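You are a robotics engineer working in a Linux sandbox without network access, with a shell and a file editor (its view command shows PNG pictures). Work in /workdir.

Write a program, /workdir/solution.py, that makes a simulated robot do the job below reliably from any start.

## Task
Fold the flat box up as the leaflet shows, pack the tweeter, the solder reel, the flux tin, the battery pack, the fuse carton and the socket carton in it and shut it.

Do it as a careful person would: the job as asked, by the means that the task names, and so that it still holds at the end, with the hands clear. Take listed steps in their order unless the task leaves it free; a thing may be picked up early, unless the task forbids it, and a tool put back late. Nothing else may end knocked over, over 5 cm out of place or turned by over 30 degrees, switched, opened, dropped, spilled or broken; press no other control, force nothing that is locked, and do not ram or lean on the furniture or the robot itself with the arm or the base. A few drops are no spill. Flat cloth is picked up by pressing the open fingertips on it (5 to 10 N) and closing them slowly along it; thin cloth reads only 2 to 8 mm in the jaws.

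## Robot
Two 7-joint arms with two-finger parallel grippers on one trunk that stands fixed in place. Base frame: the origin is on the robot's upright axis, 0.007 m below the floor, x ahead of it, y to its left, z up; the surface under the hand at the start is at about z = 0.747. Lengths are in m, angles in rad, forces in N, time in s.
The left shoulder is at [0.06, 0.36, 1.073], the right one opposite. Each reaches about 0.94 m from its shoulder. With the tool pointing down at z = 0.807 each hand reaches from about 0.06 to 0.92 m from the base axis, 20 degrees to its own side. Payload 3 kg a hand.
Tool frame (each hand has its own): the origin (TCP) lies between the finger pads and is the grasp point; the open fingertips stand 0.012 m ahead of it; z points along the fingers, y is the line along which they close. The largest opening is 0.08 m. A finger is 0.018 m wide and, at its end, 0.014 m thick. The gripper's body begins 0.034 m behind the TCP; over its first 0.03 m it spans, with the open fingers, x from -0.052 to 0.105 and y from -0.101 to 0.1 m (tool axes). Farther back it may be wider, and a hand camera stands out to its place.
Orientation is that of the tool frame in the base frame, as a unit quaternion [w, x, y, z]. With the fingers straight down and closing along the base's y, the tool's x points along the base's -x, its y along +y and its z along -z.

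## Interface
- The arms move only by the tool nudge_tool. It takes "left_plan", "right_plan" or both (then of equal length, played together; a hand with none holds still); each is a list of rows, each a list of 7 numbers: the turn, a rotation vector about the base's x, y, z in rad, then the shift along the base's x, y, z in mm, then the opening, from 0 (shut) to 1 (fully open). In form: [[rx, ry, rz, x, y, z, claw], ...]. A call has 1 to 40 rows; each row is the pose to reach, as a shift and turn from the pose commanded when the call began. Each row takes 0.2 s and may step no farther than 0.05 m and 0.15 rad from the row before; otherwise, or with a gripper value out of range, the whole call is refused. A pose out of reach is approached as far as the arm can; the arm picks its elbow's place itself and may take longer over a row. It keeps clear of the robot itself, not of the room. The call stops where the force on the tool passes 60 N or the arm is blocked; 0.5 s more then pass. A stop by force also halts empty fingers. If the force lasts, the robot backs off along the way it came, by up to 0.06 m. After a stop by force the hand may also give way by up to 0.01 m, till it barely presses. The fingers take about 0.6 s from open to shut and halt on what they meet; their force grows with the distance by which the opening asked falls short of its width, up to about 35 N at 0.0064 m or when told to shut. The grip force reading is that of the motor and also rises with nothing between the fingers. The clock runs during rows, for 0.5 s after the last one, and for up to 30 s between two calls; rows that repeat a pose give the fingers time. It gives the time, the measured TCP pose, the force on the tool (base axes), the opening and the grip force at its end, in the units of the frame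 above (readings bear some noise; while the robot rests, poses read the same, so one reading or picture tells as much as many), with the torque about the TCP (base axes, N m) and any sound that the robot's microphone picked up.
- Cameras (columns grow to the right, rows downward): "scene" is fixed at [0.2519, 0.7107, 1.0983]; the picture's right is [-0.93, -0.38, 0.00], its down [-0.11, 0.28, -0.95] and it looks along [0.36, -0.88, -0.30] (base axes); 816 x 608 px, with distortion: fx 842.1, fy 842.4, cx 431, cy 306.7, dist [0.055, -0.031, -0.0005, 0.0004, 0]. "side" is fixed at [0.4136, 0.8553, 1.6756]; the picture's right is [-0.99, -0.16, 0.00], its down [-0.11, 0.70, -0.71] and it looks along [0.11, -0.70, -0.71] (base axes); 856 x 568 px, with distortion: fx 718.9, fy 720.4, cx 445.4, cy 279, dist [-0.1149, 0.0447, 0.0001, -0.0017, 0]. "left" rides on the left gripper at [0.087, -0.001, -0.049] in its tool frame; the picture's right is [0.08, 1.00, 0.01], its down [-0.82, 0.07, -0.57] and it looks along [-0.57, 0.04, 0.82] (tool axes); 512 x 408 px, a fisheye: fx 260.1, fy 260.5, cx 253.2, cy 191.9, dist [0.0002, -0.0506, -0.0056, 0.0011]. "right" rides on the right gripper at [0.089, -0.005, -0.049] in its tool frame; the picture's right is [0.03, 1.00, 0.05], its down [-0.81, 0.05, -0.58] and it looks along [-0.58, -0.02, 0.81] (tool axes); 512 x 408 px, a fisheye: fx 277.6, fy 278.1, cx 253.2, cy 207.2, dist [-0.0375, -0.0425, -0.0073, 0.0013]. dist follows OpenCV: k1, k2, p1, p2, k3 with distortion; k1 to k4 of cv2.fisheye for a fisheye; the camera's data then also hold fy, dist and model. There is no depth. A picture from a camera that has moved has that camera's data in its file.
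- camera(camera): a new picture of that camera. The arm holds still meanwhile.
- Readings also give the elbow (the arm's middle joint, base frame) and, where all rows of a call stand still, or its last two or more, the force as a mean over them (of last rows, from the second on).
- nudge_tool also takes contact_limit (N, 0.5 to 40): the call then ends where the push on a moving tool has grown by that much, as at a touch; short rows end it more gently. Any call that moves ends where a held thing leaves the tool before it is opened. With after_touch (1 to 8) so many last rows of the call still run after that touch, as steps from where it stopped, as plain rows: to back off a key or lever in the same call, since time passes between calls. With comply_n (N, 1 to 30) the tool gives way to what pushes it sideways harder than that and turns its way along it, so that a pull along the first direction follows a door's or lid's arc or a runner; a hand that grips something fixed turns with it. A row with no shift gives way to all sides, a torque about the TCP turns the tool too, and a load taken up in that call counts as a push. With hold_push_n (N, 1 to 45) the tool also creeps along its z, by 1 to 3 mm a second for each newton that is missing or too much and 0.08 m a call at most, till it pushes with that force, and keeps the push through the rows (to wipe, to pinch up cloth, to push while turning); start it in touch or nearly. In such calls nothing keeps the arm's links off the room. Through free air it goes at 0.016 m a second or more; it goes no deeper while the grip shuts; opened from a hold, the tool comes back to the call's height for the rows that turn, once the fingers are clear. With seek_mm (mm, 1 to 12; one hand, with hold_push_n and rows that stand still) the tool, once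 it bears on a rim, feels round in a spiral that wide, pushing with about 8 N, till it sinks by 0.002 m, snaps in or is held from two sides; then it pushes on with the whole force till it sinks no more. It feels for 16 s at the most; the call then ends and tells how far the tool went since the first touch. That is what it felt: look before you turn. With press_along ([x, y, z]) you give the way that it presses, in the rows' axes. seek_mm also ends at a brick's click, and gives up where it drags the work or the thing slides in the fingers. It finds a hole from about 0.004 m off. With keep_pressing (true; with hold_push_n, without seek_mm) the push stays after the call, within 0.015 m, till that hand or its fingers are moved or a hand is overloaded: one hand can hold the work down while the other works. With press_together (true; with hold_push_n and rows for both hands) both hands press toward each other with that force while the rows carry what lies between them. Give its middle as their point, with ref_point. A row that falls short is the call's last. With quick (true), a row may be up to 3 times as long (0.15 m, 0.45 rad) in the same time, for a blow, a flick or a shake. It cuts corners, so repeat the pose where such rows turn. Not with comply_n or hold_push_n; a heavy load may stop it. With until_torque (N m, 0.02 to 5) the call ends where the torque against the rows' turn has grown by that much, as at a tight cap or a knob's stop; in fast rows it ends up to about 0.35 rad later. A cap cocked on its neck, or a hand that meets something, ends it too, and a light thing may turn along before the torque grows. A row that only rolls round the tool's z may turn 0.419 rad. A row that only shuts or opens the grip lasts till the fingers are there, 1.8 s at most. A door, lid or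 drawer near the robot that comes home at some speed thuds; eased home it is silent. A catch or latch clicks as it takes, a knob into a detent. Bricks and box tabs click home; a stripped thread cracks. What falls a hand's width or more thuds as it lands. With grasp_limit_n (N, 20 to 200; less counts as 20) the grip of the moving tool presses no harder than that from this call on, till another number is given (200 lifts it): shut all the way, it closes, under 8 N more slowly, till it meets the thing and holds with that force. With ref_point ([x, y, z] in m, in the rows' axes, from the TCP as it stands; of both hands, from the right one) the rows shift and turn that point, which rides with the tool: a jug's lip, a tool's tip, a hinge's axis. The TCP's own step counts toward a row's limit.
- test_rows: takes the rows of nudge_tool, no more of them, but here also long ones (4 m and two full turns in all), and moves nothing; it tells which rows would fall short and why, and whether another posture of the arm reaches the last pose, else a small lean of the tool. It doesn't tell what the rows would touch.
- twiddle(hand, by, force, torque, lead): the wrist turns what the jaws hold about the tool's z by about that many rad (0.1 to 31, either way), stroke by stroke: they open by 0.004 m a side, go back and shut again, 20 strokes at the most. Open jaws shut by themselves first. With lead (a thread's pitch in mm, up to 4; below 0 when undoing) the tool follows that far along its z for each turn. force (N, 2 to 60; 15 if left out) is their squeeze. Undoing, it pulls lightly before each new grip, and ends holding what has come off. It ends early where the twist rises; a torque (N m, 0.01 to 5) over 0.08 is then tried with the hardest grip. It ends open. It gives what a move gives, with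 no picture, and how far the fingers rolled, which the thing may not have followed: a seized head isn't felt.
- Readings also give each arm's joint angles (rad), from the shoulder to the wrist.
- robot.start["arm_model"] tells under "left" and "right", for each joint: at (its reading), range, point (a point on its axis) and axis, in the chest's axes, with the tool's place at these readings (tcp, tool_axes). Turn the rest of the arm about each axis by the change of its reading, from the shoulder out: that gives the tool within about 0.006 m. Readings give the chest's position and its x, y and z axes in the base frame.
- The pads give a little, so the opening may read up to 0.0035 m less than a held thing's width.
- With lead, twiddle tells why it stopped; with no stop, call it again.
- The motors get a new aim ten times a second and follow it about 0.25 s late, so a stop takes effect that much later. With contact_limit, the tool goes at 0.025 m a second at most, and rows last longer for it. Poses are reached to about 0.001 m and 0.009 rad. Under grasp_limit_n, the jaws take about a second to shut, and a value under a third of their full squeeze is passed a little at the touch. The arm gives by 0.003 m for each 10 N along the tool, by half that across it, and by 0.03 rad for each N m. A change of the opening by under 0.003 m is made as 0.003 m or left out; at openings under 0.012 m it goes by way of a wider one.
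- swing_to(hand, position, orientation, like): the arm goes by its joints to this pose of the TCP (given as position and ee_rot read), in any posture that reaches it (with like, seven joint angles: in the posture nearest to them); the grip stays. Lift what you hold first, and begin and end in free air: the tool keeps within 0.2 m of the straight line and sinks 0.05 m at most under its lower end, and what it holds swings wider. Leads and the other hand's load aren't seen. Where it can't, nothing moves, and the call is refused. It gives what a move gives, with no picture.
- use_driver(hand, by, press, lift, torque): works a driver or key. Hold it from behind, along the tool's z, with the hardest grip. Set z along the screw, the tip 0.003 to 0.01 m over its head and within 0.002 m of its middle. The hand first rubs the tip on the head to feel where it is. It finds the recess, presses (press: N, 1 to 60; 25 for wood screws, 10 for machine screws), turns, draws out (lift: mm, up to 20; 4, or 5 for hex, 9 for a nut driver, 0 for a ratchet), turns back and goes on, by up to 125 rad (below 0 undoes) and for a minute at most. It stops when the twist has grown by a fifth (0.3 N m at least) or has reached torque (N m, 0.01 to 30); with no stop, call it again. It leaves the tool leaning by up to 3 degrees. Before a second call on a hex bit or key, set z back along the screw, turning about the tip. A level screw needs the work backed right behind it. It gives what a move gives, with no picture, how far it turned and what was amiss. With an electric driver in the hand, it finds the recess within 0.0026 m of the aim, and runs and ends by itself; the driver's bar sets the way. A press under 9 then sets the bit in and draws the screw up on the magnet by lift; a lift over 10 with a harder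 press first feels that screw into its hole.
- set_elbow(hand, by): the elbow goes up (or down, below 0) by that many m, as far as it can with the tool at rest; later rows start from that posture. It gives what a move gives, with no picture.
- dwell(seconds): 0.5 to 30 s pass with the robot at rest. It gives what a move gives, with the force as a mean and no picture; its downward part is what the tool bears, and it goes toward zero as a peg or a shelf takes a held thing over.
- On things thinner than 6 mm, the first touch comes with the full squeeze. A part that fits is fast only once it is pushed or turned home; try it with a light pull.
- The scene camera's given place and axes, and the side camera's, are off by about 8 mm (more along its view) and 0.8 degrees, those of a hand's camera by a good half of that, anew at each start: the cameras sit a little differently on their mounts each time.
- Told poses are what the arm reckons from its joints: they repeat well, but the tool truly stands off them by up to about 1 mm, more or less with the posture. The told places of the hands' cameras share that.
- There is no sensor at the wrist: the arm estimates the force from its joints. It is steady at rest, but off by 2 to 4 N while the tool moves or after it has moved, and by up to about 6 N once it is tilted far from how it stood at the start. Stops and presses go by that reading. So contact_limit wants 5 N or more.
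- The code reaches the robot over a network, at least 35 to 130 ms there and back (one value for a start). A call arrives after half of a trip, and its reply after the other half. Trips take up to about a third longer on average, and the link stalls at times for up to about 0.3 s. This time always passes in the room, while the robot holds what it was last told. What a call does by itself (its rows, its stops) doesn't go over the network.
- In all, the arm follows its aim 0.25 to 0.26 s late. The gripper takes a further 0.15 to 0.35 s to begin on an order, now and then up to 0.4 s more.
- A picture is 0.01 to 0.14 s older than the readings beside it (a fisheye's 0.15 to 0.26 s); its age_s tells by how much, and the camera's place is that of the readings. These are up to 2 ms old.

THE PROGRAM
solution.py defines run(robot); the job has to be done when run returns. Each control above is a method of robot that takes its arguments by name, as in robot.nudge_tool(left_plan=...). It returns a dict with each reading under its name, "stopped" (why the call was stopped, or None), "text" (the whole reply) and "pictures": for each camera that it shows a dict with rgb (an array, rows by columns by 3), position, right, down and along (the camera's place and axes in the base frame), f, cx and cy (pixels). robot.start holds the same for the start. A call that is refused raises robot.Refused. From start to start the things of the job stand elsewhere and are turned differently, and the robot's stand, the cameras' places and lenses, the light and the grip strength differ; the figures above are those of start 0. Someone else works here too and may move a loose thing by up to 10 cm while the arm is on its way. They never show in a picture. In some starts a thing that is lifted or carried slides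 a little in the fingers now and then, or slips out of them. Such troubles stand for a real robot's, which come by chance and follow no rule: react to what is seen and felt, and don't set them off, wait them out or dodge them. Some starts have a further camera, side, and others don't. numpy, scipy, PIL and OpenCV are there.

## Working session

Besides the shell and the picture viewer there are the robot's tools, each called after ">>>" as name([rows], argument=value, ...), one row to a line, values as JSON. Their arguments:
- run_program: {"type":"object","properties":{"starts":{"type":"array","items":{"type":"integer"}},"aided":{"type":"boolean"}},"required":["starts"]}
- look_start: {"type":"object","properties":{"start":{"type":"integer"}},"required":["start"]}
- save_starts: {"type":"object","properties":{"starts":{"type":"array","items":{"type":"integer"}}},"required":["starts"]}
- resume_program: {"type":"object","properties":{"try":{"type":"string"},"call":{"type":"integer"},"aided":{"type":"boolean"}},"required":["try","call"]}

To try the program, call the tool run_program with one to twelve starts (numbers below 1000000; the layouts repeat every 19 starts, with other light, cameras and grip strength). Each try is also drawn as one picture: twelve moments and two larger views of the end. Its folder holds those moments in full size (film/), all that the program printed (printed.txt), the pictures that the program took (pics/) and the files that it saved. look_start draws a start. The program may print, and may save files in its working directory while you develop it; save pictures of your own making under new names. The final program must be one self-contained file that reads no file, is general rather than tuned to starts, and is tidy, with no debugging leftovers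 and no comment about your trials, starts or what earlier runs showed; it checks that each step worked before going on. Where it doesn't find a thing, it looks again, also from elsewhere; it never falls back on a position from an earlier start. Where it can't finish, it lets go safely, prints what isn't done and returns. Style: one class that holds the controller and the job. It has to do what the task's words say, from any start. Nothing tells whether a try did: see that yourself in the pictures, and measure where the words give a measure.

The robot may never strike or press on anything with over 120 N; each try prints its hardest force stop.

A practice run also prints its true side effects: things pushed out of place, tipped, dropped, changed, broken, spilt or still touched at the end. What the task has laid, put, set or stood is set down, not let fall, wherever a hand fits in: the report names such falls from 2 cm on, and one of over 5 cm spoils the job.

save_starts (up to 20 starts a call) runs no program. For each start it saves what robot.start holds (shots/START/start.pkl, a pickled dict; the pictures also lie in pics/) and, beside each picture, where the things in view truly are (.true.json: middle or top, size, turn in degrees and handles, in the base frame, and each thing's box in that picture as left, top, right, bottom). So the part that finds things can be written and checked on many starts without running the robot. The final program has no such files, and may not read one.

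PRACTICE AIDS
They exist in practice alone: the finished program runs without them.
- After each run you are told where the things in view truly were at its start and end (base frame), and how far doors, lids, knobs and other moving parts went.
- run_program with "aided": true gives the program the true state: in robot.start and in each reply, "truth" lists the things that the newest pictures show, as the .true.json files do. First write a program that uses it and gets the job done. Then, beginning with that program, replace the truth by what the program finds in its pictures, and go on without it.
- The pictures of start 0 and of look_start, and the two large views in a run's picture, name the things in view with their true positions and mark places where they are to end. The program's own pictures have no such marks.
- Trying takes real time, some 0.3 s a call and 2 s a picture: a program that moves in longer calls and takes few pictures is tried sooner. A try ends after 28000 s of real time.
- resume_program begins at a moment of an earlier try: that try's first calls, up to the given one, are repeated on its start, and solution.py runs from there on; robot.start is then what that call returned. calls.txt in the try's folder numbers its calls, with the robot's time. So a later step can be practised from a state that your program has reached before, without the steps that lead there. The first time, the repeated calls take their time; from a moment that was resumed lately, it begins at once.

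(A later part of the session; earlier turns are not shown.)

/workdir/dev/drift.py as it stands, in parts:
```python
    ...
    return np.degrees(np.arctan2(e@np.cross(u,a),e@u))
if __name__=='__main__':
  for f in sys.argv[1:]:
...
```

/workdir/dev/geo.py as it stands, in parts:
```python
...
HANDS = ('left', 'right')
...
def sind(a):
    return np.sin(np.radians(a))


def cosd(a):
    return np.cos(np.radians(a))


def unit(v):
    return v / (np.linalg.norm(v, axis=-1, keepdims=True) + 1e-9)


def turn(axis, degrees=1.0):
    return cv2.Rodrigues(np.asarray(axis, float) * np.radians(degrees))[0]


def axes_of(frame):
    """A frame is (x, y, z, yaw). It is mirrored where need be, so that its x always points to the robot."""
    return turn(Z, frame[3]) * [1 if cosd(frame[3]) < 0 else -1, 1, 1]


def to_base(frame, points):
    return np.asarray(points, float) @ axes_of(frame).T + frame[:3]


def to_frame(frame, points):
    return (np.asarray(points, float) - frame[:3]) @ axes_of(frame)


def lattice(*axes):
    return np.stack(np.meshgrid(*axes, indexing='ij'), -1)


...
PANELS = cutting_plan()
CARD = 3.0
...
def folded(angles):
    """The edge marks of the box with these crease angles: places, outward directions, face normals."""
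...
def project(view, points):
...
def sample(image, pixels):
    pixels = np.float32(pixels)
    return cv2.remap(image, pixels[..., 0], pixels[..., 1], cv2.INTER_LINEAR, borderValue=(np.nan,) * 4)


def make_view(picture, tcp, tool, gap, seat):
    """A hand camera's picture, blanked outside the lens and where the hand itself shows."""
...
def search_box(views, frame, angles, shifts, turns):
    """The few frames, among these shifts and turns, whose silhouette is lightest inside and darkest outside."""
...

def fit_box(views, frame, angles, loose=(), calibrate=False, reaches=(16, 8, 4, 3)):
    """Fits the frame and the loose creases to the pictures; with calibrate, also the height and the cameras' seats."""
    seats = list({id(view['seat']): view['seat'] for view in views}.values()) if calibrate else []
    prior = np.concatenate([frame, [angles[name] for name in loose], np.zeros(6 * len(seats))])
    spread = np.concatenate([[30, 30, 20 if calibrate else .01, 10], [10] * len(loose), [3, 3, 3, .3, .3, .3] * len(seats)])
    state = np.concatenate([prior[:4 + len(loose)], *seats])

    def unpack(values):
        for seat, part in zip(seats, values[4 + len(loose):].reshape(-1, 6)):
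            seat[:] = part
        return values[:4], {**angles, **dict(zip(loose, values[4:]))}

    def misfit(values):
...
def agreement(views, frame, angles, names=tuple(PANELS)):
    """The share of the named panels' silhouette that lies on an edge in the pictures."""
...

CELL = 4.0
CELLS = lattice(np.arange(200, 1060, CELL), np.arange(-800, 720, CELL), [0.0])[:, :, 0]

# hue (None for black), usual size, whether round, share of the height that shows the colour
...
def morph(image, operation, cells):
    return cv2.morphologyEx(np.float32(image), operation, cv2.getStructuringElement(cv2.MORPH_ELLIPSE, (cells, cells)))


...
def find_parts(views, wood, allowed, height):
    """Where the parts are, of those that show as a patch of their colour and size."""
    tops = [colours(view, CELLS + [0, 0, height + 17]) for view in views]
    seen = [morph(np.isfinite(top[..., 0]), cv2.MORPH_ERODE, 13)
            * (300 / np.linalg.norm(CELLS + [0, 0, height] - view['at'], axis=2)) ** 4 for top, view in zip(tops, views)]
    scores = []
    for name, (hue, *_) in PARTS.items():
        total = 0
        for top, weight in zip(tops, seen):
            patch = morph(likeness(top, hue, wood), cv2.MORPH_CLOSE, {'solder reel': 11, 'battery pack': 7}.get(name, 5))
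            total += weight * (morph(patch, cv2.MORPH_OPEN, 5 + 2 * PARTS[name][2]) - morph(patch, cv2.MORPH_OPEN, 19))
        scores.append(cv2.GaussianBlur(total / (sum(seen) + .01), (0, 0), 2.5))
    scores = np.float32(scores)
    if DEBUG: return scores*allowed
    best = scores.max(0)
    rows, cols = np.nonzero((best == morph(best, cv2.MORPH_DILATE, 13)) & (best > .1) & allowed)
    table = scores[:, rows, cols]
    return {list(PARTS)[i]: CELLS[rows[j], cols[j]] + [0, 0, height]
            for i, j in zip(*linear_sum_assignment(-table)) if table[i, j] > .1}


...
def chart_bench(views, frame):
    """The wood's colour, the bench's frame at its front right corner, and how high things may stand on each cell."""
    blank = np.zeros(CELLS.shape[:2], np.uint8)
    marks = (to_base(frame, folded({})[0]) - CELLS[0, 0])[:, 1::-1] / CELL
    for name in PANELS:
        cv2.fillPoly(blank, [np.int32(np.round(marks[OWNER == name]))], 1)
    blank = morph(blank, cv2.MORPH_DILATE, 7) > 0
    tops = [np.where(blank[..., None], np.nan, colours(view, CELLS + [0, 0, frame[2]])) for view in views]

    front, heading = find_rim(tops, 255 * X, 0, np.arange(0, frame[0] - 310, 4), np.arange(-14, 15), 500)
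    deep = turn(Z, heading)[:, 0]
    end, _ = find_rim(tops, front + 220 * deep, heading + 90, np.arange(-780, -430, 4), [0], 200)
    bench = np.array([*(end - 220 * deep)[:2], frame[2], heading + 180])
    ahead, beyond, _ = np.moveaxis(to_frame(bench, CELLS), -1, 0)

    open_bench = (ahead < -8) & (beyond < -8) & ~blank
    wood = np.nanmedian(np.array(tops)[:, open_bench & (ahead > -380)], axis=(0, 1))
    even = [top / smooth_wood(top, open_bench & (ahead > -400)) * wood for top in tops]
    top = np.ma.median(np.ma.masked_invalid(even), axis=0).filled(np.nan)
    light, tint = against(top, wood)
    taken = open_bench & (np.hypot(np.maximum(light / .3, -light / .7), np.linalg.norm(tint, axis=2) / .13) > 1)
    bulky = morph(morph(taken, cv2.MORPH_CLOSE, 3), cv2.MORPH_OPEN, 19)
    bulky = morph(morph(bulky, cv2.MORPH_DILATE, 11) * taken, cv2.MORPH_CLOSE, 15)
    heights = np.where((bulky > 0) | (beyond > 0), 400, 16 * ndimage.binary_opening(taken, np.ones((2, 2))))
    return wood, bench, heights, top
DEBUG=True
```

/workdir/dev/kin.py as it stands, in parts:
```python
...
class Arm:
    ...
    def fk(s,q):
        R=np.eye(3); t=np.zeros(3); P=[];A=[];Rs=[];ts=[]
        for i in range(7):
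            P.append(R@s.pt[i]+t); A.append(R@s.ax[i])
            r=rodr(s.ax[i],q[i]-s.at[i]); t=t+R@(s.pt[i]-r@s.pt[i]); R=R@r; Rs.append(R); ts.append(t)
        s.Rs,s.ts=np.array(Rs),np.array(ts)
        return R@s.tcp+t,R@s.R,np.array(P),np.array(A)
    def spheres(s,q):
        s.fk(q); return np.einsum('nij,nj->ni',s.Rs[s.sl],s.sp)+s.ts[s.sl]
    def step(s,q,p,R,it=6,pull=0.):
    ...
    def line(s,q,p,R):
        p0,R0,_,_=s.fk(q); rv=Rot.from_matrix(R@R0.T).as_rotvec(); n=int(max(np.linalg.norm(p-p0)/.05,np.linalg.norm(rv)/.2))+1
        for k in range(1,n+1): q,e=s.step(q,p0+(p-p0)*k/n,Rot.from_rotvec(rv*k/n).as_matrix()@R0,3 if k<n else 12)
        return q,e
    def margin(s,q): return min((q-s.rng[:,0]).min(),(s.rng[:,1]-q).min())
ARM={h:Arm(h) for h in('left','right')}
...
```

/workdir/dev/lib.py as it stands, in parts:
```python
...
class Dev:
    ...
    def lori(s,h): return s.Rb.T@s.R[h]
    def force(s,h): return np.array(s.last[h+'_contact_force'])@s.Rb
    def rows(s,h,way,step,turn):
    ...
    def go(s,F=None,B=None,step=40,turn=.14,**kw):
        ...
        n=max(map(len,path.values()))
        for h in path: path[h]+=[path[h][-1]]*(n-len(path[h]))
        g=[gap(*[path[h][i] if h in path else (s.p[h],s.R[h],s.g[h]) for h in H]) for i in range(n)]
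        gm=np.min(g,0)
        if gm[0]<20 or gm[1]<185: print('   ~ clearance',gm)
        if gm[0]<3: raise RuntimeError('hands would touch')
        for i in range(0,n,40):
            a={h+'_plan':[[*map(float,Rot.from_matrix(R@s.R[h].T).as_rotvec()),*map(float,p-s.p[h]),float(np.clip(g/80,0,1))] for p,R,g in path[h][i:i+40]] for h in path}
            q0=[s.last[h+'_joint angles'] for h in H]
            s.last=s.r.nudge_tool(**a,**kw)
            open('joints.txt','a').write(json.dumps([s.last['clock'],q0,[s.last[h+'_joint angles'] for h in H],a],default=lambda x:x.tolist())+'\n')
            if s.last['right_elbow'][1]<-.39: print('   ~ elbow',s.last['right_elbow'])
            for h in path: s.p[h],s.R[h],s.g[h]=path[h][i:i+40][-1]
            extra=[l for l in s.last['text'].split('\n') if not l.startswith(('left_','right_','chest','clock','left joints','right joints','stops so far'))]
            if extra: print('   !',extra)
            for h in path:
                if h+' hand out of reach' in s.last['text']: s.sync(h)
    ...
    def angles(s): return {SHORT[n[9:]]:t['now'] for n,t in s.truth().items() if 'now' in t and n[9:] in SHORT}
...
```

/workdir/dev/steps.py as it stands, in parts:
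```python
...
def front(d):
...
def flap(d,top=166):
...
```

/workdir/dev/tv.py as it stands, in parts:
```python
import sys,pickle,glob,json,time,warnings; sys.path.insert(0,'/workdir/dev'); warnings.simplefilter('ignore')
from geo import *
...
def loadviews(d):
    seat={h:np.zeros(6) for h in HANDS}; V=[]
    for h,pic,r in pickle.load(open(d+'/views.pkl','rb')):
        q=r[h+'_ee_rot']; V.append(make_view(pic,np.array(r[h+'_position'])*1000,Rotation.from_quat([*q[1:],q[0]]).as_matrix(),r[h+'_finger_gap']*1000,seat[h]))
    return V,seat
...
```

```bash
cd /workdir; for r in 028 030 045; do echo "== $r"; cut -c1-190 runs/${r}_start3/printed.txt | head -24; done; echo == 047; grep -n "" runs/047_start3/printed.txt | tail -24 | cut -c1-220; head -5 runs/047_start3/calls.txt | cut -c1-200
```

```text
== 028
sides t=54 box[-4. 2. 1.] y180 t0 LS=82 RS=78
-> t=69 box[-1. -1. 1.] y180 t0 RFE=79
-> t=81 box[-2. -2. 1.] y180 t0 LFE=78 LS=80
pre t=87 F[ 0.6 -230.4 2.1] e[ 0.6 -4.9 -0.9] f[ 0.7 -12.3 -1.7] g78.7 box[-2. -1. 1.] y180 t0 RS=76
up t=101 F[ 0.8 -132.5 88.1] e[0.8 0. 0.1] f[ 1.1 -3.2 0.1] g80.0 box[-3. 2. 1.] y180 t0 FW=87 IW=6 LS=78 RFE=88 WT=7
over t=102 F[ 0.6 -116.2 85.1] e[ 0.6 -0.7 0.1] f[-0.1 -4.3 -0.1] g79.6 box[-3. 2. 1.] y180 t0 FW=94 IW=9 LFE=108 RFE=105 WT=11
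over t=103 F[ 0.2 -104.8 77.7] e[0.2 0.7 2.7] f[ 2.7 -2.4 5.6] g80.0 box[-3. 2. 1.] y180 t0 IW=13 LFE=112 RFE=107 WT=25
over t=104 F[ -0.6 -103.3 65.6] e[-0.6 1.1 3.4] f[ 1.9 -0.8 5.5] g80.0 box[-3. 2. 1.] y180 t0 LFE=102 RFE=103 WT=39
over t=106 F[ -0.6 -97.4 53.3] e[-0.6 1.6 3.8] f[2.6 0.3 7.8] g80.0 box[-3. 2. 1.] y180 t0 LFE=108 RFE=109 WT=54
over t=106 F[ -0.7 -95.2 46.1] e[-0.7 -0.5 5.4] f[ 3.1 -6.1 12.2] g79.6 box[-3. 2. 1.] y180 t0 LFE=111 RFE=111 WT=63
over t=107 F[ -1.3 -91. 45.8] e[-1.3 -2.3 7.1] f[ 1.4 -9. 14.8] g79.4 box[-3. 2. 1.] y180 t0 WT=65
pinch t=112 F[ -1.8 -66.9 40.3] e[-1.8 -0. 7. ] f[ 2.6 -5.3 16.2] g35.0 box[-3. -2. 1.] y179 t0 FW=91 LFE=101 LS=91 RFE=107 RS=92 WT=88
pinch t=113 F[ -0.2 -66.3 23.6] e[-0.2 0.4 1.6] f[2.5 0.5 4.5] g35.0 box[-2. -0. 1.] y179 t0 IW=45 LFE=91 LS=89 RFE=92 RS=89
pinch t=114 F[ -0.1 -68.6 16.8] e[-0.1 1.1 0.8] f[2.3 1.2 4. ] g29.3 box[-3. -0. 1.] y180 t0 IW=49 WT=97
pinch t=115 F[ -0.1 -73. 14.9] e[-0.1 1. 2.9] f[3. 1.3 7.3] g21.5 box[-3. -0. 1.] y180 t0 FW=89 IW=65 RFE=90 WT=94
   ! ['stopped in row 1 (left hand): the held thing left the tool; the commanded pose is now the measured one']
STOP t=117 F[ -0.1 -76.2 12.6] e[0. 0. 0.] f[1.3 1.3 1.6] g14.8 B[ 0.4 199.8 80. ] e[ 0.4 -0.2 -0. ] f[ 0.9 -1.4 -1.9] g80.0 box[-2. -0. 1.] y180 t0 IW=98 WT=73
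Traceback (most recent call last):
  File "solution.py", line 18, in run
    front(d)
== 030
t=117 F[ 1.9 -76.1 12.4] e[0. 0. 0.] f[1.3 1.3 1.6] g14.8 B[ 2.2 199.9 80.1] e[0. 0. 0.] f[ 0.9 -1.4 -1.9] g80.0 box[0. 0. 1.] y180 t0 FW=89 IW=98 LS=88 RFE=90 RS=88 WT=73
shut t=118 F[ -0.6 -78.3 12.7] e[-0.6 -0.3 0.7] f[ 3.2 1.9 -0.5] g9.3 box[-3. -0. 2.] y180 t0 IW=109 WT=71
down t=119 F[ -0.8 -78.2 12.3] e[-0.8 -0.2 4.3] f[ 6.8 0.1 10.7] g9.3 box[-3. -0. 1.] y180 t0
down t=120 F[ -0.9 -78.3 11.9] e[-0.9 -0.3 7.9] f[ 9.3 -1.1 20.6] g9.3 box[-3. 1. 1.] y180 t0 IW=105 WT=76
   ! ['heard: click, click']
down t=121 F[ -1.2 -78.1 9.6] e[-1.2 -0.1 9.6] f[10. -2.8 27.8] g9.3 box[-3. 1. 1.] y180 t0 IW=100 WT=80
open t=122 F[ -1.2 -78. 9.5] e[-1.2 -0. 9.5] f[ 2.6 -0.5 -0.3] g30.4 box[-3. 1. 1.] y180 t0
up t=124 F[ -0.3 -78.4 150.6] e[-0.3 -0.4 0.6] f[ 0.9 1.3 -0.6] g30.4 box[-3. 1. 1.] y180 t0
== 045
pinwall t=204 F[ 1.3 -77.3 48.9] e[1.3 0.7 7.9] f[ 5.9 -0.1 22.6] g80.0 box[0. 0. 1.] y180 t0 FW=89 IW=99 LBE=94 LS=89 RBE=95 RFE=90 RS=89 WT=80
pre t=209 B[-127.7 317.1 1.1] e[-0.1 3. -0.9] f[-2.9 8. -0.6] g79.2 box[0. 0. 1.] y-180 t0
cycle t=213 B[-128. 315. 1.5] e[-0.4 0.8 -0.5] f[-2.7 1. -1.7] g79.6 box[-0. -3. 1.] y-180 t0
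cycle t=218 B[-127.9 314.2 0.7] e[-0.2 1. -1.3] f[-1.8 3. -1.3] g79.6 box[-1. -3. 1.] y-180 t0
30 t=220 B[-120.1 290.6 82.6] e[-0.2 -0. -0.9] f[-2.7 2.5 -0.6] g79.6 box[-1. -3. 1.] y-180 t0
60 t=222 B[-112. 223.3 151.3] e[-0. -0.2 -0.7] f[ 1.3 0.5 -2.3] g80.0 box[-1. -3. 2.] y-180 t0
85 t=224 B[-111.6 146.6 175.7] e[ 0.4 -0.5 -0.6] f[-0.7 0.3 -1.4] g80.0 box[-1. -3. 1.] y-180 t0
120 t=226 B[-111.2 82.6 136.9] e[-0.2 -0.1 -0.5] f[ 1. 2.4 -2.3] g79.8 box[-1. -3. 2.] y-180 t0 LID=26 LW=2
131 t=228 B[-110.9 59.9 124.4] e[ 0.1 0.1 -0.6] f[-0.6 0.1 -0.6] g79.8 box[-1. -3. 2.] y-180 t0 LID=39
{'flat box wall top': 80.1, 'flat box inner wall': 98.8, 'flat box front wall': 90.6, 'flat box left lid wing': 2.2, 'flat box right front ear': 90.6, 'flat box left back ear': 93.9, 'flat b
rest t=232 box[-1. -3. 1.] y-180 t0
flat t=239 B[-29.5 217.7 2.9] e[ 0.5 -0.3 1.9] f[ 0.3 -1.1 4.4] g80.0 box[-1. -3. 1.] y-180 t0 LID=0
flat rel t=246 box[-1. -3. 1.] y-180 t0 LID=4
pre t=258 F[181.5 213.3 0.8] e[ 5. -0.7 -1.2] f[ 9.6 -0.9 -1.4] g79.2 B[-90.1 233.8 3.7] e[-0.6 -0.2 10.8] f[ 6.2 -0.4 25.6] g80.0 box[ 0. 0. 14.] y-180 t7 BW=3 RW=3
cyc t=263 F[179.7 213.8 1.2] e[ 3.2 -0.2 -0.8] f[ 5.6 -1.1 -1.5] g79.6 box[-2. 0. 13.] y-180 t6 RW=7
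20 t=264 F[178.8 213.4 5.5] e[ 4.6 -0.6 -1.5] f[ 7. -0.1 -2.6] g79.4 box[-2. 0. 13.] y-180 t6 RW=13
90 t=268 F[142.1 214.6 27.7] e[3.6 0.6 1.7] f[7.6 1.6 2.9] g79.4 B[-91.5 233.8 4. ] e[-2.1 -0.2 11.1] f[ 1.9 -0.7 25.3] g80.0 box[-2. 0. 13.] y-180 t6 RW=95
done t=276 box[-3. -1. 1.] y180 t0 RW=50
pre t=284 F[ 92.7 194.8 4. ] e[ 0.2 0.8 11.1] f[ 8.1 -6.3 24.1] g79.2 B[-180.1 213.5 3.1] e[-3.6 -0.5 1.1] f[-12.5 -1.5 -1.8] g78.8 box[ 0. 0. 14.] y180 t7 LW=5
cyc t=288 B[-178.1 215. 0.7] e[-1.6 1. -1.3] f[-7.4 0.2 -2.5] g79.2 box[-1. 1. 14.] y179 t7 LW=12
20 t=290 B[-176.8 214.6 5.8] e[-2.6 0.6 -1.2] f[-7.7 1.8 -3.3] g79.2 box[-1. 1. 14.] y179 t7 LW=20
90 t=293 F[ 93. 195.5 4.2] e[ 0.5 1.5 11.3] f[ 7.5 -5.4 24.1] g79.4 B[-139.9 213.3 26.8] e[-1.4 -0.7 0.8] f[-4.2 -0. 2.7] g79.4 box[-1. 1. 14.] y179 t7 LW=100
done t=301 box[-1. -1. 1.] y179 t0 LW=53
pre t=316 F[ 0.9 149.8 4.6] e[ 0.9 0.8 13.6] f[ 9.1 -5.1 30.3] g80.0 B[ 0.6 369.2 0.8] e[ 0.6 3.7 -1.2] f[-1.9 11.5 -0.5] g78.8 box[ 0. 0. 14.] y179 t8 BW=5
== 047
8:solder reel t=372 box[0. 0. 1.] y180 t0
9:flux tin t=388 box[0. 0. 1.] y180 t0
10:battery pack t=405 box[0. 0. 1.] y180 t0
11:fuse carton t=422 box[0. 0. 1.] y180 t0
12:[0.215, 0.024, 0.031, 2.552, 0.0, 0.564, 0.246] [0.1481, -0.3381, 1.387] 427.5
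13:   ! ['heard: thud', 'stopped in row 9 (right hand): the held thing left the tool; the commanded pose is now the measured one']
14:socket carton t=447 box[0. 0. 1.] y180 t0
15:[0.113, 0.024, 0.129, 2.553, -0.002, 0.564, 0.248] [0.1481, -0.3389, 1.3872] 451.8
16:pinwall t=461 F[-30. -77.3 48.9] e[0. 0.7 7.9] f[ 7.2 -0.9 18.4] g80.0 box[0. 0. 1.] y180 t0 LID=5
17:up t=469 B[-85.3 113.8 184.6] e[ 0.4 -0.1 0.6] f[-1.9 1.3 -2.1] g80.0 box[0. 0. 1.] y180 t0 LID=22
18:127 t=473 B[-84.9 12.8 139.5] e[ 0.4 -0.1 1.1] f[ 0.7 1.1 -0.6] g80.0 box[0. 0. 1.] y180 t0 LID=35
19:back t=477 box[0. 0. 1.] y180 t0 LID=22
20:   lid 75.5 22.1 {'LW': 52.9, 'FLAP': 93.8, 'LID': 22.1, 'RW': 49.9, 'LBE': 93.7, 'LS': 88.8, 'RS': 88.7, 'BW': 75.6}
21:grip t=485 F[136.6 50.7 138.2] e[3. 1.3 0.9] f[10.7 -0.1 -0.6] g79.4 B[-51.2 77.8 162.6] e[-2.6 0.7 0.8] f[-7.7 -2.1 -1.6] g80.0 box[ 5. -5. 1.] y-178 t0 BW=73 LW=97 RW=110
22:(72, 48) t=487 F[136.3 9.8 119.4] e[2.6 0.9 2. ] f[10.2 -0.8 2.9] g79.4 B[-50.8 36.2 146.9] e[-2.4 0.6 1.4] f[-6.6 1.2 1. ] g80.0 box[ 3. -5. 1.] y-178 t0 LID=40
23:(76, 60) t=488 F[137. -17.1 94.9] e[3.4 0.3 2. ] f[12.5 -2.6 1.3] g79.0 B[-51.8 9. 126.7] e[-3.8 1.7 3.2] f[-7.5 1.7 3.4] g80.0 box[ 1. -3. 1.] y-177 t0 LID=53 LW=100 RW=104
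24:(80, 72) t=490 F[138.6 -36.2 63. ] e[ 4.9 -0.3 0.1] f[15. -3.4 -1.3] g78.8 B[-52.8 -11.7 99.7] e[-5.3 2. 4.4] f[-10.6 3.5 6.6] g80.2 box[-1. 3. 2.] y-175 t0 LID=64 RW=100
25:(82, 80) t=491 F[138.9 -42.8 42. ] e[ 5.2 -0.2 -0.2] f[14.5 -1.9 -2.1] g78.8 B[-53.2 -20.4 79.8] e[-6.1 1.6 4.5] f[-13.3 1.7 5.9] g80.2 box[-0. 7. 6.] y-173 t2 LID=76 LW=96
26:(85, 82) t=492 F[139.3 -46.5 31.2] e[ 5.6 -0.4 -0.5] f[16.5 -2.8 -2.1] g78.7 B[-53.3 -25.4 71.5] e[-6.4 1.1 6.3] f[-11.7 0.7 8.4] g80.0 box[-3. 6. 3.] y-173 t1 RW=98
27:rel t=494 B[-60. -24. 75.4] e[-0. 0.1 0.2] f[ 0.1 -1.3 -0.5] g80.0 box[-6. 7. 1.] y-173 t0 LBE=91 LID=78 LW=87
28:home t=497 B[-60.3 -31.7 48.9] e[-0.3 -0.2 0.9] f[-0.5 0.1 0. ] g80.0 box[-6. 6. 1.] y-173 t0 LID=89
29:press t=498 B[-60.2 -31.8 45.9] e[-0.2 -0.3 1.9] f[0.1 0.8 4.2] g80.0 box[-6. 6. 1.] y-173 t0 LID=90
30:   lid 88.5 90.6 {'LID': 90.6, 'WT': 80.2, 'RS': 90.0, 'LW': 87.5, 'RW': 87.6, 'LS': 89.4, 'RFE': 89.6, 'FLAP': 93.5, 'IW': 98.8, 'FW': 89.4}
31:   lid 88.5 90.6 {'LID': 90.6, 'WT': 80.2, 'RS': 90.0, 'LW': 87.5, 'RW': 87.6, 'LS': 89.4, 'RFE': 89.6, 'FLAP': 93.5, 'IW': 98.8, 'FW': 89.4}
1 2.2 s nudge_tool
2 3.5 s nudge_tool
3 6.1 s nudge_tool
4 8.8 s nudge_tool
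5 9.9 s nudge_tool
```

```bash
cd /workdir; python - <<'E'
s=open('dev/geo.py').read()
s=s.replace("    if DEBUG: return scores*allowed\n","").replace("DEBUG=True\n","")
open('dev/geo.py','w').write(s)
E
cat > dev/job.py <<'E'
from geo import *


# ---------------------------------------------------------------- poses of a hand
# A pose is (the place between the fingertips, the tool's axes, the opening).

TIP = 12.0  # from the TCP to the fingertips
FINGER = 13.5  # from a finger's pad to its back
NARROW, WIDE = 16, 80
SHOULDERS = {'left': np.array([60, 360, 0]), 'right': np.array([60, -360, 0])}
ELBOW_UP = [-.1, 0, .3, 2.3, 0, .9, .2]

# sway and twist of a finger whose corners take turns to bite an edge and to raise it
WALK = [(0, 10), (15, 10), (15, 0), (15, -10), (-9, -10), (-9, 0), (-9, 10), (0, 10)]


def facing(heading, lean_x=0, lean_y=0):
    """Tool axes with the fingers down: where the camera's side heads, and how the hand leans toward x and y."""
    return turn(Y, lean_x) @ turn(X, -lean_y) @ turn(Z, heading) @ np.diag([1.0, -1, -1])


def pose_to_base(frame, pose):
    tip, tool, gap = pose
    axes = axes_of(frame)
    return to_base(frame, tip), axes @ tool * [1, np.linalg.det(axes), 1], gap


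def raised(pose, by):
    return pose[0] + by * Z, *pose[1:]


def opened(pose, gap):
    return *pose[:2], gap


def turn_between(a, b):
    return Rotation.from_matrix(b[1] @ a[1].T).as_rotvec()


def blend(a, b, share):
    return a[0] + (b[0] - a[0]) * share, turn(turn_between(a, b), np.degrees(share)) @ a[1], a[2] + (b[2] - a[2]) * share


def tcp_of(pose):
    return pose[0] - TIP * pose[1][:, 2]


def pusher(heading, through=(0, 0, 0), finger=1):
    """Poses that set one finger's back against the box, by its distance out from a point and its height."""
    upright = facing(heading)
    along, inward = upright[:, 0], finger * upright[:, 1]

    def pose(out, z, gap=WIDE, lean=0, sway=0, twist=0):
        tool = turn(np.cross(along, inward), twist) @ turn(np.cross(Z, inward), lean) @ turn(np.cross(along, Z), sway) @ upright
        return through - out * inward + z * Z - finger * (FINGER + gap / 2) * tool[:, 1], tool, gap

    return pose


def on_face(crease, radius, angle):
    """Distance out and height of a point on the outer face of a panel that is folded by this angle."""
    return crease + radius * cosd(angle) + CARD / 2 * sind(angle), radius * sind(angle) + CARD / 2 * (1 - cosd(angle))


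def on_lid(back, lid, along, inside):
    """y and z of a point that rides on the lid."""
    slope = back + lid
    return (81.5 + 45 * cosd(back) + along * cosd(slope) - inside * sind(slope),
            CARD / 2 + 45 * sind(back) + along * sind(slope) + inside * cosd(slope))


def at_near_wing(out, back, lid):
    """A finger's back holds the near wing in."""
    tool = turn(Z, -20) @ facing(-90, 25)
    return np.array([out, *on_lid(back, lid, 122, 20)]) - tool @ [9, FINGER + WIDE / 2, 0], tool, WIDE


def astride_far_wing(out, back, lid, along=122, slant=15):
    """One pad holds the far wing in, while the other fingertip bears on the lid."""
    rise = min(90, 180 - back - lid)
    across = np.array([cosd(slant), sind(slant) * sind(rise), sind(slant) * cosd(rise)])
    down = unit(across * across[2] - Z)
    tool = np.column_stack([np.cross(across, down), across, down])
    bearing = np.array([WIDE * cosd(slant) - out, *on_lid(back, lid, along, -CARD / 2)])
    return bearing + tool @ [9, -WIDE / 2, 0], tool, WIDE


def room(obstacles, pose):
    """How far the hand stays from the obstacles, which are given by points on their tops."""
    tip, tool, gap = pose
    near = obstacles[np.linalg.norm((obstacles - tip)[:, :2], axis=1) < 220]
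    points = (np.concatenate([np.minimum(near, [np.inf, np.inf, tip[2] + up]) for up in (15, 55, 130)]) - tip) @ tool
    points[:, 1] = abs(points[:, 1])
    blocks = [((-9, gap / 2, -46), (9, gap / 2 + FINGER, 0)), ((-10, gap / 2, -46), (10, gap / 2 + 28, -28)),
              ((-32, 0, -300), (32, 101, -46)), ((-55, 0, -300), (114, 35, -46))]
    return min(np.linalg.norm(points - np.clip(points, *block), axis=1).min(initial=99) for block in blocks)


# half width, least y and greatest y of what the blank and the fingers need, on the move and at work
MOVING_ZONES = [(145, -180, 322), (15, -228, 370)]
WORKING_ZONES = MOVING_ZONES + [(200, -25, 25), (190, 190, 240)]


def within(zones, frame, points, margin):
    x, y, _ = np.moveaxis(to_frame(frame, points), -1, 0)
    return np.any([np.hypot(np.maximum(abs(x) - half, 0), y - np.clip(y, low, high)) < margin
                   for half, low, high in zones], axis=0)


class Job:
    """Folds the box, packs it and shuts it. Lengths are in mm and angles in degrees.

    In the box's frame, y points to the lid and x to the robot. The fore hand is the one at the front wall,
    the aft hand the one at the lid. A step that goes wrong raises RuntimeError.
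    """

    def __init__(self, robot):
        self.robot, self.reply = robot, robot.start
        self.aim = {hand: self.measured(hand) for hand in HANDS}
        self.heard = ''
        self.seats = {hand: np.zeros(6) for hand in HANDS}
        self.whites = {hand: np.ones(3) for hand in HANDS}
        self.fore, self.aft = HANDS
        self.box = self.bench = self.wood = self.heights = None
        self.angles = dict.fromkeys(PANELS, 0.0)
        self.views, self.parts, self.finished = [], {}, []

    # ------------------------------------------------------------ controller

    def measured(self, hand):
        w, *xyz = self.reply[hand + '_ee_rot']
        tool = Rotation.from_quat([*xyz, w]).as_matrix()
        return 1000 * np.array(self.reply[hand + '_position']) + TIP * tool[:, 2], tool, 1000 * self.reply[hand + '_finger_gap']

    def move(self, ways, step=40, **options):
        """Takes the hands, in time with each other, through their poses in the base frame; step is a row's length."""
        rows, last = [], self.aim
        for k in range(max(map(len, ways.values()))):
            goal = {hand: way[min(k, len(way) - 1)] for hand, way in ways.items()}
            count = max(max(np.linalg.norm(goal[hand][0] - last[hand][0]) / step,
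                            np.linalg.norm(turn_between(last[hand], goal[hand])) / .145) for hand in ways)
            rows += [{hand: blend(last[hand], goal[hand], share) for hand in ways}
                     for share in np.linspace(0, 1, int(count - 1e-6) + 2)[1:]]
            last = goal
        for first in range(0, len(rows), 40):
            part = rows[first:first + 40]
            plans = {hand + '_plan': [np.r_[turn_between(self.aim[hand], row[hand]), tcp_of(row[hand]) - tcp_of(self.aim[hand]),
                                            np.clip(row[hand][2] / WIDE, 0, 1)].tolist() for row in part] for hand in ways}
            self.reply = self.robot.nudge_tool(**plans, **options)
            self.aim.update(part[-1])
            self.heard += ''.join(line for line in self.reply['text'].splitlines() if line.startswith('heard'))
            if self.reply['stopped'] or 'out of reach' in self.reply['text']:
                self.aim = {hand: opened(self.measured(hand), self.aim[hand][2]) for hand in HANDS}
                raise RuntimeError(self.reply['stopped'] or 'out of reach')

    def work(self, ways, step=40, **options):
        """As move, with the poses in the box's frame."""
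        self.move({hand: [pose_to_base(self.box, pose) for pose in way] for hand, way in ways.items()}, step, **options)

    def come_down(self, poses, above=90):
        """Brings the hands over their poses in the box's frame, and down on them, feeling for anything in the way."""
        self.work({hand: [raised(pose, above), raised(pose, 45)] for hand, pose in poses.items()})
        self.work({hand: [raised(pose, 28)] for hand, pose in poses.items()}, 9)
        self.work({hand: [pose] for hand, pose in poses.items()}, 5, contact_limit=12)

    def rise(self):
        """Lets go and lifts both hands straight up, clear of the work."""
        self.move({hand: [raised(opened(pose, min(self.measured(hand)[2] + 10, WIDE)), by)
                          for by in (0, 0, 0, max(self.box[2] + 110 - pose[0][2], 0))]
                   for hand, pose in self.aim.items()}, 12, grasp_limit_n=200)

    def tuck_elbow(self, hand):
        """In free air, brings an elbow that has wandered sideways back over its arm."""
        if abs(self.reply[hand + '_joint angles'][2] - ELBOW_UP[2]) > .35:
            *xyz, w = Rotation.from_matrix(self.aim[hand][1]).as_quat().tolist()
            self.reply = self.robot.swing_to(hand=hand, position=(tcp_of(self.aim[hand]) / 1000).tolist(),
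                                             orientation=[w, *xyz], like=ELBOW_UP)

    def wait(self, seconds):
        self.reply = self.robot.dwell(seconds=seconds)

    def look_from(self, poses):
        self.move({hand: [pose] * 3 for hand, pose in poses.items()})
        views = []
        for hand in poses:
            pose = self.measured(hand)
            picture = self.robot.camera(camera=hand)['pictures'][hand]
            views.append({**make_view(picture, tcp_of(pose), *pose[1:], self.seats[hand]), 'white': self.whites[hand]})
        for hand in poses:
            self.tuck_elbow(hand)
        return views

    # ------------------------------------------------------------ finding things

    def look_around(self):
        views = []
        for x, y, z, heading, tilt in ((450, 300, 1070, 0, 15), (600, 270, 1050, 25, 20), (520, 170, 1020, -65, 5)):
            views += self.look_from({hand: (np.array([x, s * y, z]), turn(Z, s * heading) @ facing(180, tilt), WIDE)
                                     for hand, s in zip(HANDS, (1, -1))})
        return views

    def find_box(self, views, guess, span, turns):
        shifts = [np.arange(-half, half + 1, 16) for half in span]
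        frames = [fit_box(views, frame, self.angles, reaches=(20, 10, 6))[0]
                  for frame in search_box(views, guess, self.angles, shifts, turns)]
        return max(frames, key=lambda frame: agreement(views, frame, self.angles))

    def gauge_height(self):
        """Feels for the blank's top with both hands."""
        heights = []
        poses = {self.fore: (np.array([0, -105, 14]), facing(0), 0), self.aft: (np.array([0, 240, 14]), facing(0), 0)}
        self.come_down(poses)
        for depth in range(3, 34, 3):
            self.work({hand: [raised(pose, -depth)] for hand, pose in poses.items()})
            for hand in list(poses):
                if self.measured(hand)[0][2] > self.aim[hand][0][2] + 2.5:
                    heights.append(self.measured(hand)[0][2] - CARD)
                    del poses[hand]
            if not poses:
                self.box[2] = np.mean(heights)
                return self.rise()
        raise RuntimeError('the blank was not felt')

    def survey(self):
        """Finds the blank, which also serves to calibrate the cameras, and charts the bench."""
        views = self.look_around()
        self.box = self.find_box(views[2:], np.array([600, 0, 740, 180.0]), (220, 300), np.arange(-90, 270, 6))
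        self.box = fit_box(views, self.box, self.angles, calibrate=True)[0]
        if agreement(views, self.box, self.angles) < .75:
            raise RuntimeError('the flat box was not found')
        self.fore, self.aft = HANDS if cosd(self.box[3]) < 0 else HANDS[::-1]
        self.gauge_height()
        self.box = fit_box(views, self.box, self.angles, calibrate=True, level=False, reaches=(6, 4, 3))[0]
        card = to_base(self.box, lattice(np.linspace(-80, 80, 9), np.linspace(-160, 260, 20), [CARD])[:, :, 0])
        for k, hand in enumerate(HANDS):
            self.whites[hand][:] = np.nanmedian([sample(view['rgb'], project(view, card)) for view in views[k::2]], axis=(0, 1, 2))
        self.wood, self.bench, self.heights, _ = chart_bench(views, self.box)
        self.spot_parts(views)
        for place in self.parts.values():
            self.heights[(np.linalg.norm((CELLS - place[:3])[..., :2], axis=2) < 48) & (self.heights < TALL)] = 0
        self.views = views

    def spot_parts(self, views):
        free = (morph(self.heights >= TALL, cv2.MORPH_DILATE, 9) == 0) & (to_frame(self.bench, CELLS)[..., 0] < -10)
        found = find_parts(views, self.wood, free & (CELLS[..., 0] < 980), self.box[2])
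        self.parts.update({name: np.r_[place, 180] for name, place in found.items()})

    def inspect(self):
        """Looks at the box from both ends, for where it is and how far its creases are bent."""
        self.views = self.look_from({self.fore: pose_to_base(self.box, ((70, -150, 230), facing(-45), WIDE)),
                                     self.aft: pose_to_base(self.box, ((-70, 240, 230), facing(120), WIDE))})
        loose = [name for name, angle in self.angles.items() if angle]
        self.box, _ = fit_box(self.views, self.box, self.angles, loose)

    # ------------------------------------------------------------ making room

    def work_place(self):
        """The frame in which both arms reach all round the blank: square to the bench, near its front edge."""
        deep, along = -axes_of(self.bench)[:, 0], axes_of(self.bench)[:, 1]
        edge = self.bench[:3] + along * (-70 * np.sign(cosd(self.box[3])) - self.bench[1]) / along[1]
        place = edge + X * np.clip(500 - edge[0], 110, 150) / deep[0]
        return np.r_[place, self.box[3] + (self.bench[3] - self.box[3] + 90) % 180 - 90]

    def slide_box(self):
        """Pushes the box to the work place, held lightly between a finger at each end."""
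        ends = folded(self.angles)[0]
        ends = ends[ends[:, 2] < 4, 1]
        push = {self.fore: (pusher(0, finger=-1), -ends.min()), self.aft: (pusher(0), ends.max())}

        def beside(off, z):
            return {hand: pose(end + off, z, NARROW) for hand, (pose, end) in push.items()}

        self.come_down(beside(8, 4))
        self.work({hand: [beside(8, -.5)[hand], beside(-2.5, -.5)[hand]] for hand in HANDS}, 4)
        frames = np.linspace(self.box, self.work_place(), 21)
        self.move({hand: [pose_to_base(frame, pose) for frame in frames] for hand, pose in beside(-2.5, -.5).items()}, 14)
        self.box = frames[-1]
        self.work({hand: [beside(6, 0)[hand], beside(6, 90)[hand]] for hand in HANDS})

    # ------------------------------------------------------------ folding

    def pin(self, hand, pose):
        """Holds the box down, with fingertips that touch it in this pose."""
        self.come_down({hand: raised(pose, 5)}, 60)
        self.work({hand: [raised(pose, -10)]}, 4)

    def raise_edge(self, hand, pose, crease, length):
        """Walks a flat panel's edge up the back of a finger, swings the panel up by it, and spreads the jaws."""
        edge = crease + length
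        self.come_down({hand: pose(edge + 8, 4, NARROW)})
        self.work({hand: [pose(edge + 8, -1.5, NARROW), pose(edge - 6, -1.5, NARROW), pose(edge - 6, 2, NARROW)]}, 4)
        self.work({hand: [pose(edge - bite + abs(twist) / 10, 2, NARROW, sway=sway, twist=twist)
                          for bite in (6, 7.5) for sway, twist in WALK]})
        arc = [pose(crease + length * cosd(angle) - 7.5, max(2, length * sind(angle) - 6 - length / 45), NARROW)
               for angle in (0, 14, 20, 30, 40, 48)]
        self.work({hand: arc + [opened(arc[-1], WIDE)]}, max(3, length / 14))

    def fold_side(self, s, y, crease, length):
        """Folds up a side wall or a wing with one hand, while the other holds the blank down across from it."""
        hand, other = (self.fore, self.aft)[::s]
        push, hold = pusher(-90 * s, y * Y), pusher(90 * s, y * Y)(46, CARD, lean=-4, sway=-10)
        self.work({hand: [push(crease + length + 8, 120, NARROW)], other: [raised(hold, 120)]})
        self.pin(other, hold)
        self.raise_edge(hand, push, crease, length)
        self.wait(1)
        self.work({hand: [push(crease + 15, length - 10), push(crease + length, length - 8)]}, 8)
        self.work({hand: [push(crease + length, 100)], other: [raised(hold, 100)]}, 20)

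    def set_sides(self, tops):
        """Bends both side walls far over, so that they spring back upright."""
        push = {self.fore: pusher(-90), self.aft: pusher(90)}
        self.come_down({hand: pose(145, 28) for hand, pose in push.items()}, 70)
        arcs = {hand: [pose(*on_face(96.5, 36, angle), lean=-6) for angle in np.linspace(60, top, 8)]
                for (hand, pose), top in zip(push.items(), tops)}
        self.work(arcs, 5)
        self.wait(4)
        self.work({hand: arc[::-1] for hand, arc in arcs.items()}, 10)
        self.work({hand: [raised(arc[0], 60)] for hand, arc in arcs.items()}, 20)
        self.angles.update({'side+': 88, 'side-': 88})

    def pin_floor(self):
        self.pin(self.aft, (np.array([0, 60, CARD + 2]), facing(90, 0, 14), WIDE))

    def pin_front_wall(self, x):
        self.pin(self.fore, (np.array([x, -78, 50]), facing(-90, 0, -14), WIDE))

    def fold_ear(self, s, end, top):
        """Swings an ear in with the shut fingers, far enough that it springs back square; end is -1 at the front."""
        tag = '+' if s > 0 else '-'
        hand = self.fore if end < 0 else self.aft
        hinge = np.array([s * (96.5 + 35 * cosd(self.angles['side' + tag])), end * 78.4, 24])

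        def pose(angle, off=0):
            along, behind = np.array([-s * sind(angle), end * cosd(angle), 0]), np.array([s * cosd(angle), end * sind(angle), 0])
            off += 4.5 + 11 * abs(cosd(angle)) + 6 * abs(sind(angle))
            return hinge + 42 * along + off * behind, facing(90 * end, 0, 10 * end), 0

        if end < 0:
            self.pin_floor()
        else:
            self.pin_front_wall(35 * s)
        self.come_down({hand: pose(0, 8)}, 60)
        self.work({hand: [pose(angle) for angle in np.linspace(0, top, 11)]}, 12)
        self.wait(4)
        self.work({hand: [pose(angle) for angle in np.linspace(top, 70, 5)] + [raised(pose(70), 60)]}, 20)
        self.rise()
        self.angles[('front ear' if end < 0 else 'back ear') + tag] = .6 * top

    def fold_front(self):
        """Raises the front wall, rolls the inner wall over the ears and presses its tabs home."""
        push = pusher(0, finger=-1)
        self.pin_floor()
        self.raise_edge(self.fore, push, 81.5, 95.5)
        self.work({self.fore: [push(out, z, lean=lean) for out, z, lean in (
            (100, 78, 0), (79, 88, 0), (62, 85, 0), (52, 75, 0), (51, 66, -4), (46, 57, -8), (42, 50, -10), (36, 48, -10))]}, 6)
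        self.work({self.aft: [((0, 70, 20), facing(90, 0, 14), WIDE), ((0, 200, 100), facing(90), WIDE)]}, 15)
        pinch = [push(out - FINGER, z, 84.5 - out, lean) for out, z, lean in (
            (49.5, 36, -5), (49, 22, 0), (55, 16, 0), (63.5, 12, 0), (70, 11, 0))]
        grip = (np.array([0, -78, 12]), facing(0), 0)
        for pose in pinch:
            self.squeeze([pose])
        self.squeeze([grip] * 4, grasp_limit_n=20)
        self.heard = ''
        for depth in (5, 9, 12, 15, 18):
            if self.heard.count('click') < 2:
                self.squeeze([raised(grip, -depth)])
        self.squeeze([raised(grip, -2)])
        self.squeeze([opened(grip, 30), raised(opened(grip, 30), 25)], grasp_limit_n=200)
        self.rise()
        self.angles.update({'front': 90, 'top': 80, 'inner': 99, 'side+': 89, 'side-': 89, 'front ear+': 90, 'front ear-': 90})

    def squeeze(self, way, **options):
        """Moves the fore hand slowly about the double wall, whose giving way reads as a lost grip."""
        for _ in range(3):
            try:
                return self.work({self.fore: way}, 4, **options)
            except RuntimeError as stop:
                if 'left the tool' not in str(stop):
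                    raise

    def fold_back(self):
        """Raises the back wall by the lid, and lays the lid out again for its wings and flap."""
        corner, middle = pusher(0, -112 * X), pusher(0, -30 * X)

        def by_wing(out, z, gap=WIDE, lean=0, sway=0, twist=0):
            return corner(out, z, gap, lean, sway + 6 * min(z / 110, 1), twist - 17 * max(1 - z / 130, 0))

        self.pin_front_wall(0)
        self.raise_edge(self.aft, by_wing, 81.5, 186.5)
        self.work({self.aft: [by_wing(77.5 + 185 * cosd(angle), 187 * sind(angle) - 10) for angle in (65, 75, 85)]}, 12)
        over = [corner(*on_lid(back, lid, along, -CARD / 2), lean=lean, sway=6) for back, lid, along, lean in (
            (45, 15, 140, 0), (60, 28, 128, 0), (68, 32, 122, 0), (76, 34, 115, -5), (84, 36, 115, -10), (90, 41, 115, -10))]
        self.work({self.aft: over[2:]}, 10)
        down = [middle(radius * cosd(angle) - 25.5, CARD + radius * sind(angle)) for angle, radius in (
            (80, 212), (65, 208), (50, 200), (35, 192), (20, 190), (8, 190), (2, 190))]
        self.work({self.aft: over[-2::-1] + [corner(200, 260), middle(10, 255)] + down}, 20)
        self.work({self.aft: [middle(164.5, 1)]}, 4)
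        self.wait(4)
        self.work({self.aft: down[-2:2:-1]}, 20)
        self.rise()
        self.angles.update({'back': 3, 'lid': 5})

    def fold_flap(self, top):
        push, hold = pusher(0), (np.array([0, 150, CARD + 2]), facing(-90, 0, -12), WIDE)
        self.work({self.aft: [push(327, 120, NARROW)]})
        self.pin(self.fore, hold)
        self.raise_edge(self.aft, push, 279.6, 39.4)
        arc = [push(*on_face(279.6, 31, angle)) for angle in (70, 90, 110, 125, 140, 150)]
        self.work({self.aft: arc[3:]}, 4)
        self.work({self.fore: [raised(hold, 20), ((0, 130, 90), *hold[1:]), ((0, -40, 90), *hold[1:])]}, 15)
        self.work({self.aft: [push(*on_face(279.6, 31, top))]}, 3)
        self.wait(4)
        self.work({self.aft: arc[::-1] + [push(305, 80)]}, 8)
        self.angles['flap'] = 94

    def steps(self):
        def wing(s):
            self.fold_side(s, 214, 92, 38)
            self.angles['wing+' if s > 0 else 'wing-'] = 57

        def side(s):
            self.fold_side(s, 0, 96.5, 45.5)
            self.angles['side+' if s > 0 else 'side-'] = 55

        return [('slide', self.slide_box), ('side+', lambda: side(1)), ('side-', lambda: side(-1)),
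                ('sides', lambda: self.set_sides((153, 153))),
                ('fe+', lambda: self.fold_ear(1, -1, 136)), ('fe-', lambda: self.fold_ear(-1, -1, 136)),
                ('front', self.fold_front),
                ('be+', lambda: self.fold_ear(1, 1, 157)), ('be-', lambda: self.fold_ear(-1, 1, 157)),
                ('back', self.fold_back), ('wing+', lambda: wing(1)), ('wing-', lambda: wing(-1)),
                ('flap', lambda: self.fold_flap(164))]
E
python - <<'E'
s=open('/workdir/dev/geo.py').read()
s=s.replace("def fit_box(views, frame, angles, loose=(), calibrate=False, reaches=(16, 8, 4, 3)):","def fit_box(views, frame, angles, loose=(), calibrate=False, level=True, reaches=(16, 8, 4, 3)):")
s=s.replace("20 if calibrate else .01","20 if calibrate and level else .01")
s=s.replace("CELL = 4.0\n","CELL = 4.0\nTALL = 400\n").replace("(beyond > 0), 400,","(beyond > 0), TALL,")
open('/workdir/dev/geo.py','w').write(s)
E
cat > dev/fake.py <<'E'
import sys,time; sys.path.insert(0,'/workdir/dev')
from kin import ARM,Rot
import numpy as np
np.set_printoptions(precision=1,suppress=True,linewidth=200)
H=('left','right')
class Fake:
    """kinematics only"""
    class Refused(Exception): pass
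    def __init__(s):
        s.q={'left':np.array([-.1,0,.3,2.3,0,.9,.2]),'right':np.array([-.1,0,.3,2.3,0,.9,.2])}
        s.P={h:ARM[h].fk(s.q[h])[:2] for h in H}; s.g={h:.08 for h in H}; s.t=0; s.reset(); s.start=s.rep()
    def reset(s): s.m=dict(hand=(999,''),link=(999,''),jm=(999,''),err=(0,''),elb=(0,''))
    def rep(s):
        r={'stopped':None,'text':'','clock':s.t}
        for h in H:
            q=Rot.from_matrix(s.P[h][1]).as_quat(); r.update({h+'_position':s.P[h][0],h+'_ee_rot':[q[3],*q[:3]],h+'_finger_gap':s.g[h],h+'_joint angles':s.q[h],h+'_contact_force':[0,0,0]})
        return r
    def note(s,e):
        f=sys._getframe(2)
        while f.f_code.co_name in('move','work','nudge_tool'): f=f.f_back
        w=f'{f.f_code.co_name}:{f.f_lineno}'
        a,b=ARM['left'],ARM['right']; D=1000*(np.linalg.norm(a.spheres(s.q['left'])[:,None]-b.spheres(s.q['right'])[None],axis=2)-a.sr[:,None]-b.sr[None])
        for k,v in dict(hand=D[13:,13:].min(),link=min(D[:13].min(),D[:,:13].min()),jm=57.3*min(ARM[h].margin(s.q[h]) for h in H),err=-e*1000,elb=1000*b.fk(s.q['right'])[2][3][1]).items():
            if round(v)<s.m[k][0]: s.m[k]=(round(v),w)
    def nudge_tool(s,**a):
        P0=dict(s.P); hs=[h for h in H if h+'_plan' in a]; prev={h:np.zeros(7) for h in hs}
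        for i in range(len(a[hs[0]+'_plan'])):
            e=0
            for h in hs:
                r=np.array(a[h+'_plan'][i]); assert np.linalg.norm(r[3:6]-prev[h][3:6])<=50 and (Rot.from_rotvec(r[:3])*Rot.from_rotvec(prev[h][:3]).inv()).magnitude()<=.15; prev[h]=r
                s.P[h]=(P0[h][0]+r[3:6]/1000,Rot.from_rotvec(r[:3]).as_matrix()@P0[h][1]); s.g[h]=r[6]*.08
                s.q[h],x=ARM[h].step(s.q[h],*s.P[h],it=8); e=max(e,x)
            s.note(e); s.t+=.2
        s.t+=.65; return s.rep()
    def dwell(s,seconds): s.t+=seconds; return s.rep()
    def swing_to(s,hand,position,orientation,like):
        s.q[hand],e=ARM[hand].line(np.array(like,float),np.array(position),Rot.from_quat([*orientation[1:],orientation[0]]).as_matrix()); s.t+=3; s.swings=getattr(s,'swings',0)+1; return s.rep()
from job import *
class Dry(Job):
    def look_from(s,poses):
        s.move({h:[p] for h,p in poses.items()})
        for h in poses: s.tuck_elbow(h)
        return []
import job
job.fit_box=lambda v,f,a,*k,**kw:(f,a)
if __name__=='__main__':
    worst={}
    for box in eval(sys.argv[1]):
        r=Fake(); j=Dry(r); j.box=np.array([box[0],box[1],740,box[2]],float); j.fore,j.aft=HANDS if cosd(box[2])<0 else HANDS[::-1]
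        j.look_around(); j.inspect()
        for n,f in j.steps()[1:]:
            if len(sys.argv)>2 and n not in sys.argv[2:]: continue
            r.reset(); f(); j.inspect()
            for k,v in r.m.items(): worst.setdefault(n,{}).setdefault(k,[]).append(v)
        print(box,'t',round(r.t),'swings',getattr(r,'swings',0))
    lim=dict(hand=40,link=40,jm=15,err=-1,elb=-385)
    for n,m in worst.items(): print(n,*[f'{k}={[a for a,b in v]}@{min(v)[1]}' for k,v in m.items() if min(v)[0]<lim[k]])
E
time python dev/fake.py "[(450,70,180),(500,70,172),(590,70,188),(500,-70,0),(580,-70,6)]"
```

```text
(450, 70, 180) t 438 swings 7
(500, 70, 172) t 426 swings 3
(590, 70, 188) t 417 swings 0
(500, -70, 0) t 426 swings 3
(580, -70, 6) t 420 swings 1
side+ link=[79, 85, 28, 10, 13]@raise_edge:292 jm=[9, 11, 28, 14, 22]@fold_side:302
side- hand=[42, 42, 17, 42, 29]@raise_edge:292 link=[100, 100, 35, 18, -13]@raise_edge:292 jm=[10, 19, 16, 18, 10]@fold_side:306 err=[0, 0, -162, 0, -32]@raise_edge:291
sides link=[105, 109, 32, 47, 27]@set_sides:315 jm=[7, 10, 20, 13, 18]@come_down:162 err=[0, 0, -121, 0, -56]@come_down:164
fe+ jm=[1, 13, 21, 10, 24]@come_down:162 elb=[-326, -331, -308, -387, -340]@look_from:41
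fe- jm=[13, 24, 33, 21, 37]@come_down:162
front jm=[13, 24, 33, 21, 37]@come_down:162
be+ link=[27, 27, 78, 94, 92]@fold_ear:343 jm=[12, 21, 33, 20, 33]@look_from:41
be- jm=[13, 24, 33, 21, 37]@look_from:41
back link=[27, 20, 50, 50, 50]@fold_back:396 jm=[13, 24, 33, 21, 37]@come_down:162
wing+ hand=[32, 32, 32, 32, 32]@raise_edge:296 link=[42, 42, -38, -17, 3]@pin:285 jm=[14, 22, 33, 21, 35]@fold_side:302
wing- hand=[32, 32, 32, 32, 32]@raise_edge:296 link=[77, 76, -1, 2, 1]@fold_side:307 jm=[14, 23, 32, 21, 36]@fold_side:302
flap link=[37, 37, 37, 37, 37]@fold_flap:409 jm=[13, 18, 33, 21, 33]@fold_flap:405
real	0m9.015s
user	0m8.850s
sys	0m0.127s
```

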